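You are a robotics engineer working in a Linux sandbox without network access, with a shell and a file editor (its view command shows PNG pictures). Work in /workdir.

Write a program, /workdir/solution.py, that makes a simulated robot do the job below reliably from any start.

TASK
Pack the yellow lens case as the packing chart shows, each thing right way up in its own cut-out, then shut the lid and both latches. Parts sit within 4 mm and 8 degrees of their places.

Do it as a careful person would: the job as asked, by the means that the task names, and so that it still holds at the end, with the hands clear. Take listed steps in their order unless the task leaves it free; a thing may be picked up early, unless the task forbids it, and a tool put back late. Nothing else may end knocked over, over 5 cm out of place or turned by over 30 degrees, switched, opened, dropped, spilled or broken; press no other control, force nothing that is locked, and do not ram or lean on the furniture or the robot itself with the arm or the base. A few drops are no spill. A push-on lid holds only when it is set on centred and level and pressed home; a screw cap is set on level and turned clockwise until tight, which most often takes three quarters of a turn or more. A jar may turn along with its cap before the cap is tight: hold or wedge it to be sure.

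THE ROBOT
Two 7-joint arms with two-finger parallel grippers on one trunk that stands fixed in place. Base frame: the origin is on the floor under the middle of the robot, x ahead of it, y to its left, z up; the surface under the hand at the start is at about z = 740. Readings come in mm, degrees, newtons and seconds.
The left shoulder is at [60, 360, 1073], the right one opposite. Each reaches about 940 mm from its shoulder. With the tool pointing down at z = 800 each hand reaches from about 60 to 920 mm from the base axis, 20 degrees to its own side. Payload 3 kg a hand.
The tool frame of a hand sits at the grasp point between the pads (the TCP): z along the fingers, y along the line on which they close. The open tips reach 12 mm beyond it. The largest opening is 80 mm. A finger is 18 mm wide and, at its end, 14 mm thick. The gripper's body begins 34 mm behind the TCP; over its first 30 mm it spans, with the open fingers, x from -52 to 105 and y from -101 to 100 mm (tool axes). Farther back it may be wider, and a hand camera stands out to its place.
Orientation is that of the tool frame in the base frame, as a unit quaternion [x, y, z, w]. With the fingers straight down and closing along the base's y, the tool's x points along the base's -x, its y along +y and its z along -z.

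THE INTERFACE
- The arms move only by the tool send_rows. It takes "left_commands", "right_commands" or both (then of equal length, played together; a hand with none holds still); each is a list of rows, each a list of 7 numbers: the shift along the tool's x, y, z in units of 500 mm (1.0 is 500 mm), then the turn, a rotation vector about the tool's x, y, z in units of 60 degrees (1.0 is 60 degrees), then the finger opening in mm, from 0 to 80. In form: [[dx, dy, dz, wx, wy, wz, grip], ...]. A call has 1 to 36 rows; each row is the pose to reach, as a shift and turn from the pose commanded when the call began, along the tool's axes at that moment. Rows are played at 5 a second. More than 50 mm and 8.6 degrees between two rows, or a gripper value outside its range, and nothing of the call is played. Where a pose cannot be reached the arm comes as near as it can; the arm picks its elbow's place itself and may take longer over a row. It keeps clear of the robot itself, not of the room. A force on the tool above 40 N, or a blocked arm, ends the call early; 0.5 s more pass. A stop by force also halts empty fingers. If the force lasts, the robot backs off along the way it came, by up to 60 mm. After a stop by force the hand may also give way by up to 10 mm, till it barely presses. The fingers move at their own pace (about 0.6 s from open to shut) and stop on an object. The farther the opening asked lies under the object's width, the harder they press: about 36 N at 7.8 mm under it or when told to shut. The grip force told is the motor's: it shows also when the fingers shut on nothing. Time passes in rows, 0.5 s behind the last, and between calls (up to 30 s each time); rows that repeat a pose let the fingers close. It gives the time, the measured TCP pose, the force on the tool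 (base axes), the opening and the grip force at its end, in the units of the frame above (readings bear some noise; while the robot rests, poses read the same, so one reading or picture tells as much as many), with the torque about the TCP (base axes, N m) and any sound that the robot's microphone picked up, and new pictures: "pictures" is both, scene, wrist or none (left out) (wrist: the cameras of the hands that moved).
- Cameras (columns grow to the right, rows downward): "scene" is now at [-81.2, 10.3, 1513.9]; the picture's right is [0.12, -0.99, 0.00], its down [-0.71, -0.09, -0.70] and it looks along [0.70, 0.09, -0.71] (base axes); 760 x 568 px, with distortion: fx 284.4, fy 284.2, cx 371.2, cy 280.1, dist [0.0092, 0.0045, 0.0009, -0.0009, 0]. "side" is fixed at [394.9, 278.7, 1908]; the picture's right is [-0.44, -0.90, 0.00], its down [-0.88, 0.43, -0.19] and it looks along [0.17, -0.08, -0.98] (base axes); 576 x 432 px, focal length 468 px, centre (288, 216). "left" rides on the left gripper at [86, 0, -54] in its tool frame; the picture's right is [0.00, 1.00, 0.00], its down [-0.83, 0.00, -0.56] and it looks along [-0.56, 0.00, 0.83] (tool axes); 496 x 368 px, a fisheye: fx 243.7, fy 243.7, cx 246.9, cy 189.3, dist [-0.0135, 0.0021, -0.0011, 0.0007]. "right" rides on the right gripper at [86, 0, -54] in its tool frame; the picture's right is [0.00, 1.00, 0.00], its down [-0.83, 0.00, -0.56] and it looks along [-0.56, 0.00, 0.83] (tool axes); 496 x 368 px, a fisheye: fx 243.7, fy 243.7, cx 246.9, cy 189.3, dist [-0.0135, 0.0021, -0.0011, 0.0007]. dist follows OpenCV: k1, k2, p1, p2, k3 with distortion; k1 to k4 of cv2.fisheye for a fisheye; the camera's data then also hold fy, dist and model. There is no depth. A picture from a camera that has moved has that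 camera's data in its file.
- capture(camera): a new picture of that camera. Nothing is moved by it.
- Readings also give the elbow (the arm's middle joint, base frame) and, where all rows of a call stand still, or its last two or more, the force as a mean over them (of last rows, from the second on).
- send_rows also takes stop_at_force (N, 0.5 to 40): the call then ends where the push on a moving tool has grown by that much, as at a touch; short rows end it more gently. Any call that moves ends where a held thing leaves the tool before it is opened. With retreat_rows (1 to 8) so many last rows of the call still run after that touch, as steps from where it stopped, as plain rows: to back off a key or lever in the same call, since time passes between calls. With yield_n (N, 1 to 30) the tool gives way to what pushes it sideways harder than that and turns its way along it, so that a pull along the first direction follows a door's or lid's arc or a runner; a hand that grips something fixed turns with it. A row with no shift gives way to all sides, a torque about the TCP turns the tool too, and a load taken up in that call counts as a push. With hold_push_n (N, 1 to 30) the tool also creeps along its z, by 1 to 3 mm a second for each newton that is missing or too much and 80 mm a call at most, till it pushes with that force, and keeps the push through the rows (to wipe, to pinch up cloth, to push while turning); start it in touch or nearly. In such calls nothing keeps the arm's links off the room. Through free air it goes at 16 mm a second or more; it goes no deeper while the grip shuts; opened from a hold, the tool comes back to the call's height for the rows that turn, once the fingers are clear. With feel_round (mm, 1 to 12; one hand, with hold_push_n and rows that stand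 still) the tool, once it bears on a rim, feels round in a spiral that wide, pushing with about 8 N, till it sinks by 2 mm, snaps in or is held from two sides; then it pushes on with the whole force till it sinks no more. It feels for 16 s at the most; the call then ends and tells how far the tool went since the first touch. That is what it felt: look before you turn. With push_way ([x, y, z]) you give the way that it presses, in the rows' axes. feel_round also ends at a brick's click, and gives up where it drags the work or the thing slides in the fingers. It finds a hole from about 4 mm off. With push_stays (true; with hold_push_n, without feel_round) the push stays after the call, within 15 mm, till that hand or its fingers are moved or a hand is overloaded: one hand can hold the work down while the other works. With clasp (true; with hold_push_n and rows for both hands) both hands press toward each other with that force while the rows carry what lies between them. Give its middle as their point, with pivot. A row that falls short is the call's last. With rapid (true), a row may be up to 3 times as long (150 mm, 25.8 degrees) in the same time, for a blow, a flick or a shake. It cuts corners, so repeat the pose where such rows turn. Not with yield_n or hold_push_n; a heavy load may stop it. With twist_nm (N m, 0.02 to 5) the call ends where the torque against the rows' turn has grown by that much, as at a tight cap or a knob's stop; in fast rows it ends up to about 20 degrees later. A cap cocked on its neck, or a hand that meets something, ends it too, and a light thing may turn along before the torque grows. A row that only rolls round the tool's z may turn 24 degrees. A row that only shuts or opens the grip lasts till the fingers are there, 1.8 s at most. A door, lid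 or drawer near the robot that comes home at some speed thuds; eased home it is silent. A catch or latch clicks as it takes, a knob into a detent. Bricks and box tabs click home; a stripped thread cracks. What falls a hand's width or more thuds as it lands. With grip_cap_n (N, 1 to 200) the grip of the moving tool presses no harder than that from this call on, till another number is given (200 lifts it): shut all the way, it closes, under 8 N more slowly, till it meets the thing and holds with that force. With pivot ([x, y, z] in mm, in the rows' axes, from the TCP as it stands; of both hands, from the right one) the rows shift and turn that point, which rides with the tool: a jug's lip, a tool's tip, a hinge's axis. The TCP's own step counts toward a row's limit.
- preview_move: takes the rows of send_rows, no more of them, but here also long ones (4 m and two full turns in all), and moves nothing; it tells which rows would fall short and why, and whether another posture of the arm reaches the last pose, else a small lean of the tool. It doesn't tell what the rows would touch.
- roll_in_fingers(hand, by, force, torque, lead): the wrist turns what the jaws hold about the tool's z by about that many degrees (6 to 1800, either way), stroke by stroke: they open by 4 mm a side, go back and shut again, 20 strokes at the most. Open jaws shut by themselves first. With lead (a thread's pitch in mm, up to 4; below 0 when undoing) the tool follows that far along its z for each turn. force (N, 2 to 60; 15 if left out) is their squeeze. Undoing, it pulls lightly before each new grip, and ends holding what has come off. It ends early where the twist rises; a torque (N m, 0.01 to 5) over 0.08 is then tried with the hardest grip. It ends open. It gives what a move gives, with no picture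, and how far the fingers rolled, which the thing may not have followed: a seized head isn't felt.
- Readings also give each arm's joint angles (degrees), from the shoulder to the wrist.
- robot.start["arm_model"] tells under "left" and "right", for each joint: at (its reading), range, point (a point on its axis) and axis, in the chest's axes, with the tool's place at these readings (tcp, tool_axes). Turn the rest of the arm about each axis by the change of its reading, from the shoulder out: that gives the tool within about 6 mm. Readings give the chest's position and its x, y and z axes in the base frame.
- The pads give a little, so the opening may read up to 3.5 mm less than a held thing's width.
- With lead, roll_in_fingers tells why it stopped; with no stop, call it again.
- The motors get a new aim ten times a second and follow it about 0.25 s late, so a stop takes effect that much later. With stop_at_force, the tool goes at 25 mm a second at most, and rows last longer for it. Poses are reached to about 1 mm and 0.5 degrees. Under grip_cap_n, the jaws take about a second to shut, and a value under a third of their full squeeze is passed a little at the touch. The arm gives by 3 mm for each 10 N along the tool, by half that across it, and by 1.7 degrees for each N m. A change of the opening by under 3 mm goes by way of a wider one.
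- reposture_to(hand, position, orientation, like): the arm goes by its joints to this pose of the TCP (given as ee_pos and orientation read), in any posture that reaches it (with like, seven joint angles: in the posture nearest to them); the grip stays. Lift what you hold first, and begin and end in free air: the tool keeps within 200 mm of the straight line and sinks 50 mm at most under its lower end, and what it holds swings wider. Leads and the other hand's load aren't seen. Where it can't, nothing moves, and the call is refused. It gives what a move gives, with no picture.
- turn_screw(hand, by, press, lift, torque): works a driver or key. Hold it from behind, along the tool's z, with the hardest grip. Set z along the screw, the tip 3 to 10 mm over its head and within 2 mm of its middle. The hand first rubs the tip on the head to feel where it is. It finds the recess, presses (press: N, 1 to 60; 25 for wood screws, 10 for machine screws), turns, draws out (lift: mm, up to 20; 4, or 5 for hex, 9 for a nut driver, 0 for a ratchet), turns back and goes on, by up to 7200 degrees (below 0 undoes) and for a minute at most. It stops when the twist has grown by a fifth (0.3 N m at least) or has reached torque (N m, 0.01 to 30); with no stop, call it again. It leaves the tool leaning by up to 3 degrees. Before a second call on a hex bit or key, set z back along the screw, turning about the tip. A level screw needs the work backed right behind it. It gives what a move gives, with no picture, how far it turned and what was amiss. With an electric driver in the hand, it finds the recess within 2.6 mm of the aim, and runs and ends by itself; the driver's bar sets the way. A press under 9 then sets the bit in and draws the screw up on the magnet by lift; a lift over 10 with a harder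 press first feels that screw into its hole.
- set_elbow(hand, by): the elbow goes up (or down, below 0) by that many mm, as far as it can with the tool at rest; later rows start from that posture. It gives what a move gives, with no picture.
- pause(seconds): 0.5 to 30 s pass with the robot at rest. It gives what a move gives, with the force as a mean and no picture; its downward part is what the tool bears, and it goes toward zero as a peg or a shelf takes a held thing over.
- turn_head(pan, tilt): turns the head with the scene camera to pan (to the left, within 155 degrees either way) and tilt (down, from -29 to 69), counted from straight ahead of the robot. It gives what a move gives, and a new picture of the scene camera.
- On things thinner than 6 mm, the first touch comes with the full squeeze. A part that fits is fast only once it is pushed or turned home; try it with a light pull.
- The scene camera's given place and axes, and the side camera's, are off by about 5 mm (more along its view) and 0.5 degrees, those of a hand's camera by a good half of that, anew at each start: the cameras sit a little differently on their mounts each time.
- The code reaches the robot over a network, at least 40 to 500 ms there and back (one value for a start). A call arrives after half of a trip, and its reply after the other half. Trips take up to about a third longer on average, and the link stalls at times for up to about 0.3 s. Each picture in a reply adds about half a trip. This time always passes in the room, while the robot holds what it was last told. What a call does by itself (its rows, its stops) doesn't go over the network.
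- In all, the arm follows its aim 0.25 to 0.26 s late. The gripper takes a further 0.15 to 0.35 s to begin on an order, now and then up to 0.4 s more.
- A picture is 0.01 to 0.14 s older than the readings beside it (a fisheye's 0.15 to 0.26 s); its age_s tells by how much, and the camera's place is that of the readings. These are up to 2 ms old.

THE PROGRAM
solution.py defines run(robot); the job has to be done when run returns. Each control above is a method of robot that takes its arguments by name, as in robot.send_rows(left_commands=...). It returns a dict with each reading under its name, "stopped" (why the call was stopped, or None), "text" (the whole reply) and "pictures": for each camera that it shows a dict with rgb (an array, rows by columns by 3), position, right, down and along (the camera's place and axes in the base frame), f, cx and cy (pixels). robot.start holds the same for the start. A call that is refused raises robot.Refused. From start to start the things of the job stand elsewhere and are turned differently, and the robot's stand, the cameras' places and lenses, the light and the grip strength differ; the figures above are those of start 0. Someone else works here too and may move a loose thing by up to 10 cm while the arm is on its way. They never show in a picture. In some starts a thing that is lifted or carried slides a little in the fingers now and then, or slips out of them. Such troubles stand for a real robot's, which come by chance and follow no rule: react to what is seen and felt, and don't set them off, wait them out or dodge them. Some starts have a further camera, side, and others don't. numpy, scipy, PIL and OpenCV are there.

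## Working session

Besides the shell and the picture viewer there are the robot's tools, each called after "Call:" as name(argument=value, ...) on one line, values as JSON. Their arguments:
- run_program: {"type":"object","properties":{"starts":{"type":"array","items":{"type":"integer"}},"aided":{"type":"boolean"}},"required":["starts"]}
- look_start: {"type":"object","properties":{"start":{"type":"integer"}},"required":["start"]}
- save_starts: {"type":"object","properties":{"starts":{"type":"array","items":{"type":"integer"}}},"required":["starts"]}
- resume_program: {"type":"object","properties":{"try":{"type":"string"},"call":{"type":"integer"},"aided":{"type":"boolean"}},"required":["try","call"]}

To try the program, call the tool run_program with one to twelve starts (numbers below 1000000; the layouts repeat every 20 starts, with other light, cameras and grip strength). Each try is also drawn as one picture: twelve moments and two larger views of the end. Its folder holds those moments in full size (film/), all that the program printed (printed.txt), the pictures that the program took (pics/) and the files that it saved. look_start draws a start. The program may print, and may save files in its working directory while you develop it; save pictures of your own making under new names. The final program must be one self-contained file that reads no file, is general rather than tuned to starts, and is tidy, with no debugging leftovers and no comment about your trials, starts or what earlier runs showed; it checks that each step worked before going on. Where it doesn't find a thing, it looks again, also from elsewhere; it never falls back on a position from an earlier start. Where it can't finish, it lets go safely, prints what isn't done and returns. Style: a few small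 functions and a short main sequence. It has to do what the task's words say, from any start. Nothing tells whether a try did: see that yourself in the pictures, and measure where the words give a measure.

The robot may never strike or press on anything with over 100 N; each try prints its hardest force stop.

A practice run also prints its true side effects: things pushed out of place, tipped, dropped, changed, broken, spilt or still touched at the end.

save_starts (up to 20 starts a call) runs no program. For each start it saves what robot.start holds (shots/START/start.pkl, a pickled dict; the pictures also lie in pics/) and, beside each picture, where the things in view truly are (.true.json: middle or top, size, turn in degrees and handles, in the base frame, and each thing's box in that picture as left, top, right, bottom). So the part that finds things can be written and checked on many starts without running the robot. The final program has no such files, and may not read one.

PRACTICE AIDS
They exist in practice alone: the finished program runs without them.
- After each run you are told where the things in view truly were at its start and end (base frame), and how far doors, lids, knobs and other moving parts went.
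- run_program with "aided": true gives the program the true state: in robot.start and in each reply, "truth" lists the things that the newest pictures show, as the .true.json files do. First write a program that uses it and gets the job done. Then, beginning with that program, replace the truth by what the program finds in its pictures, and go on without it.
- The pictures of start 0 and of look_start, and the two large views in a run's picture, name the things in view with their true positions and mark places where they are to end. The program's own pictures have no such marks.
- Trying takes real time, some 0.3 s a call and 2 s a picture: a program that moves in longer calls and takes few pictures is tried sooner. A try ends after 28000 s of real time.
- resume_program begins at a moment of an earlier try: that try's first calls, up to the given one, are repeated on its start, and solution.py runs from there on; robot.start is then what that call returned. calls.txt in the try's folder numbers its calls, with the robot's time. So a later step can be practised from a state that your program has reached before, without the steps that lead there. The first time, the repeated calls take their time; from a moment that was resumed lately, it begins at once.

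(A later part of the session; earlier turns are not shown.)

View /tmp/m036b.png

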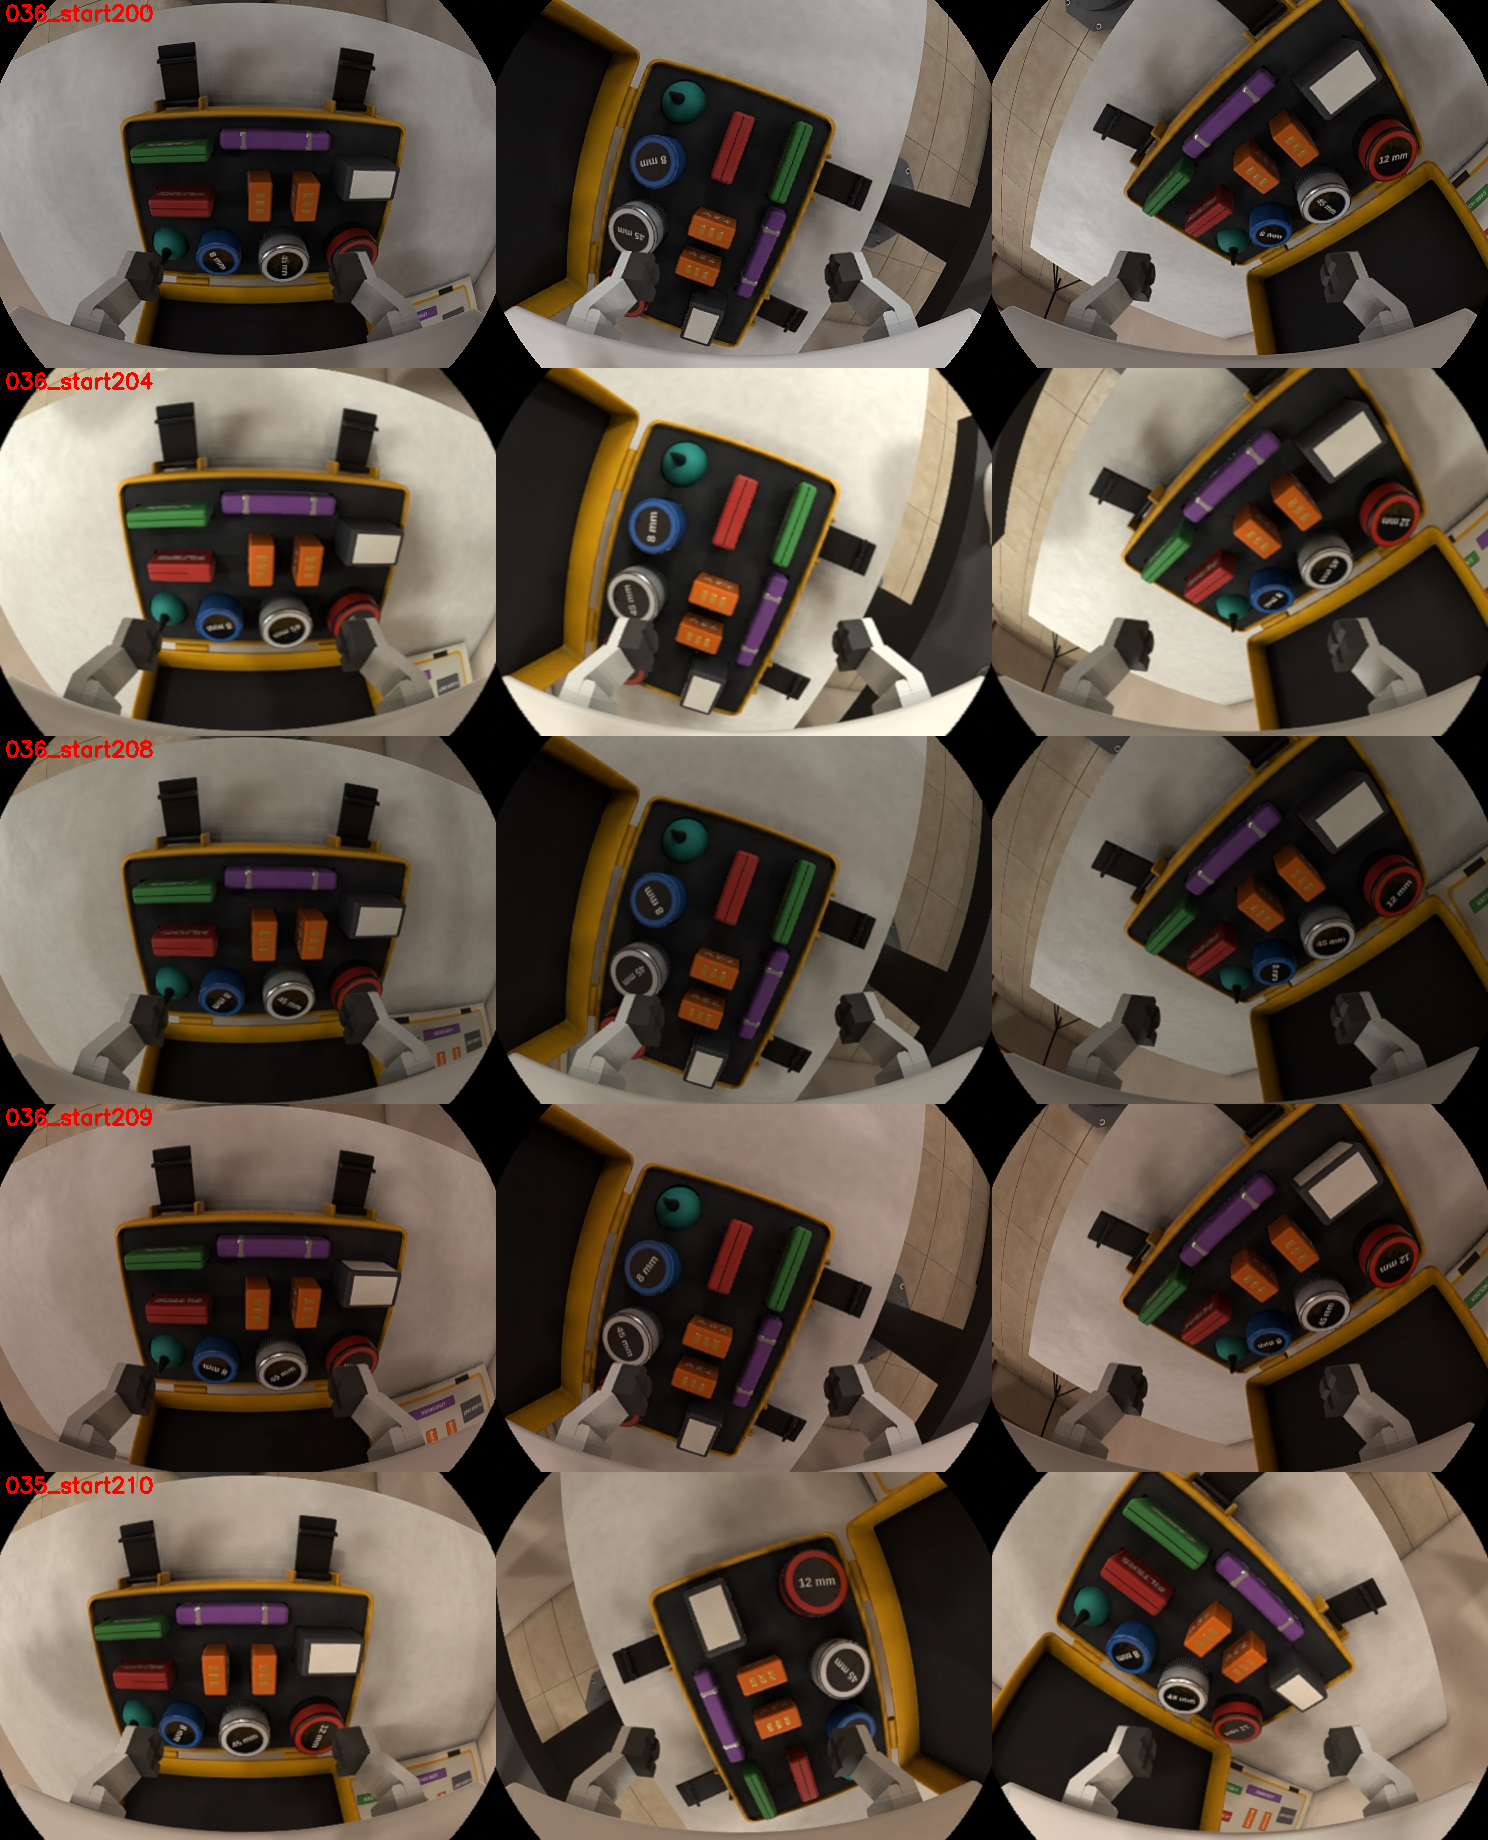

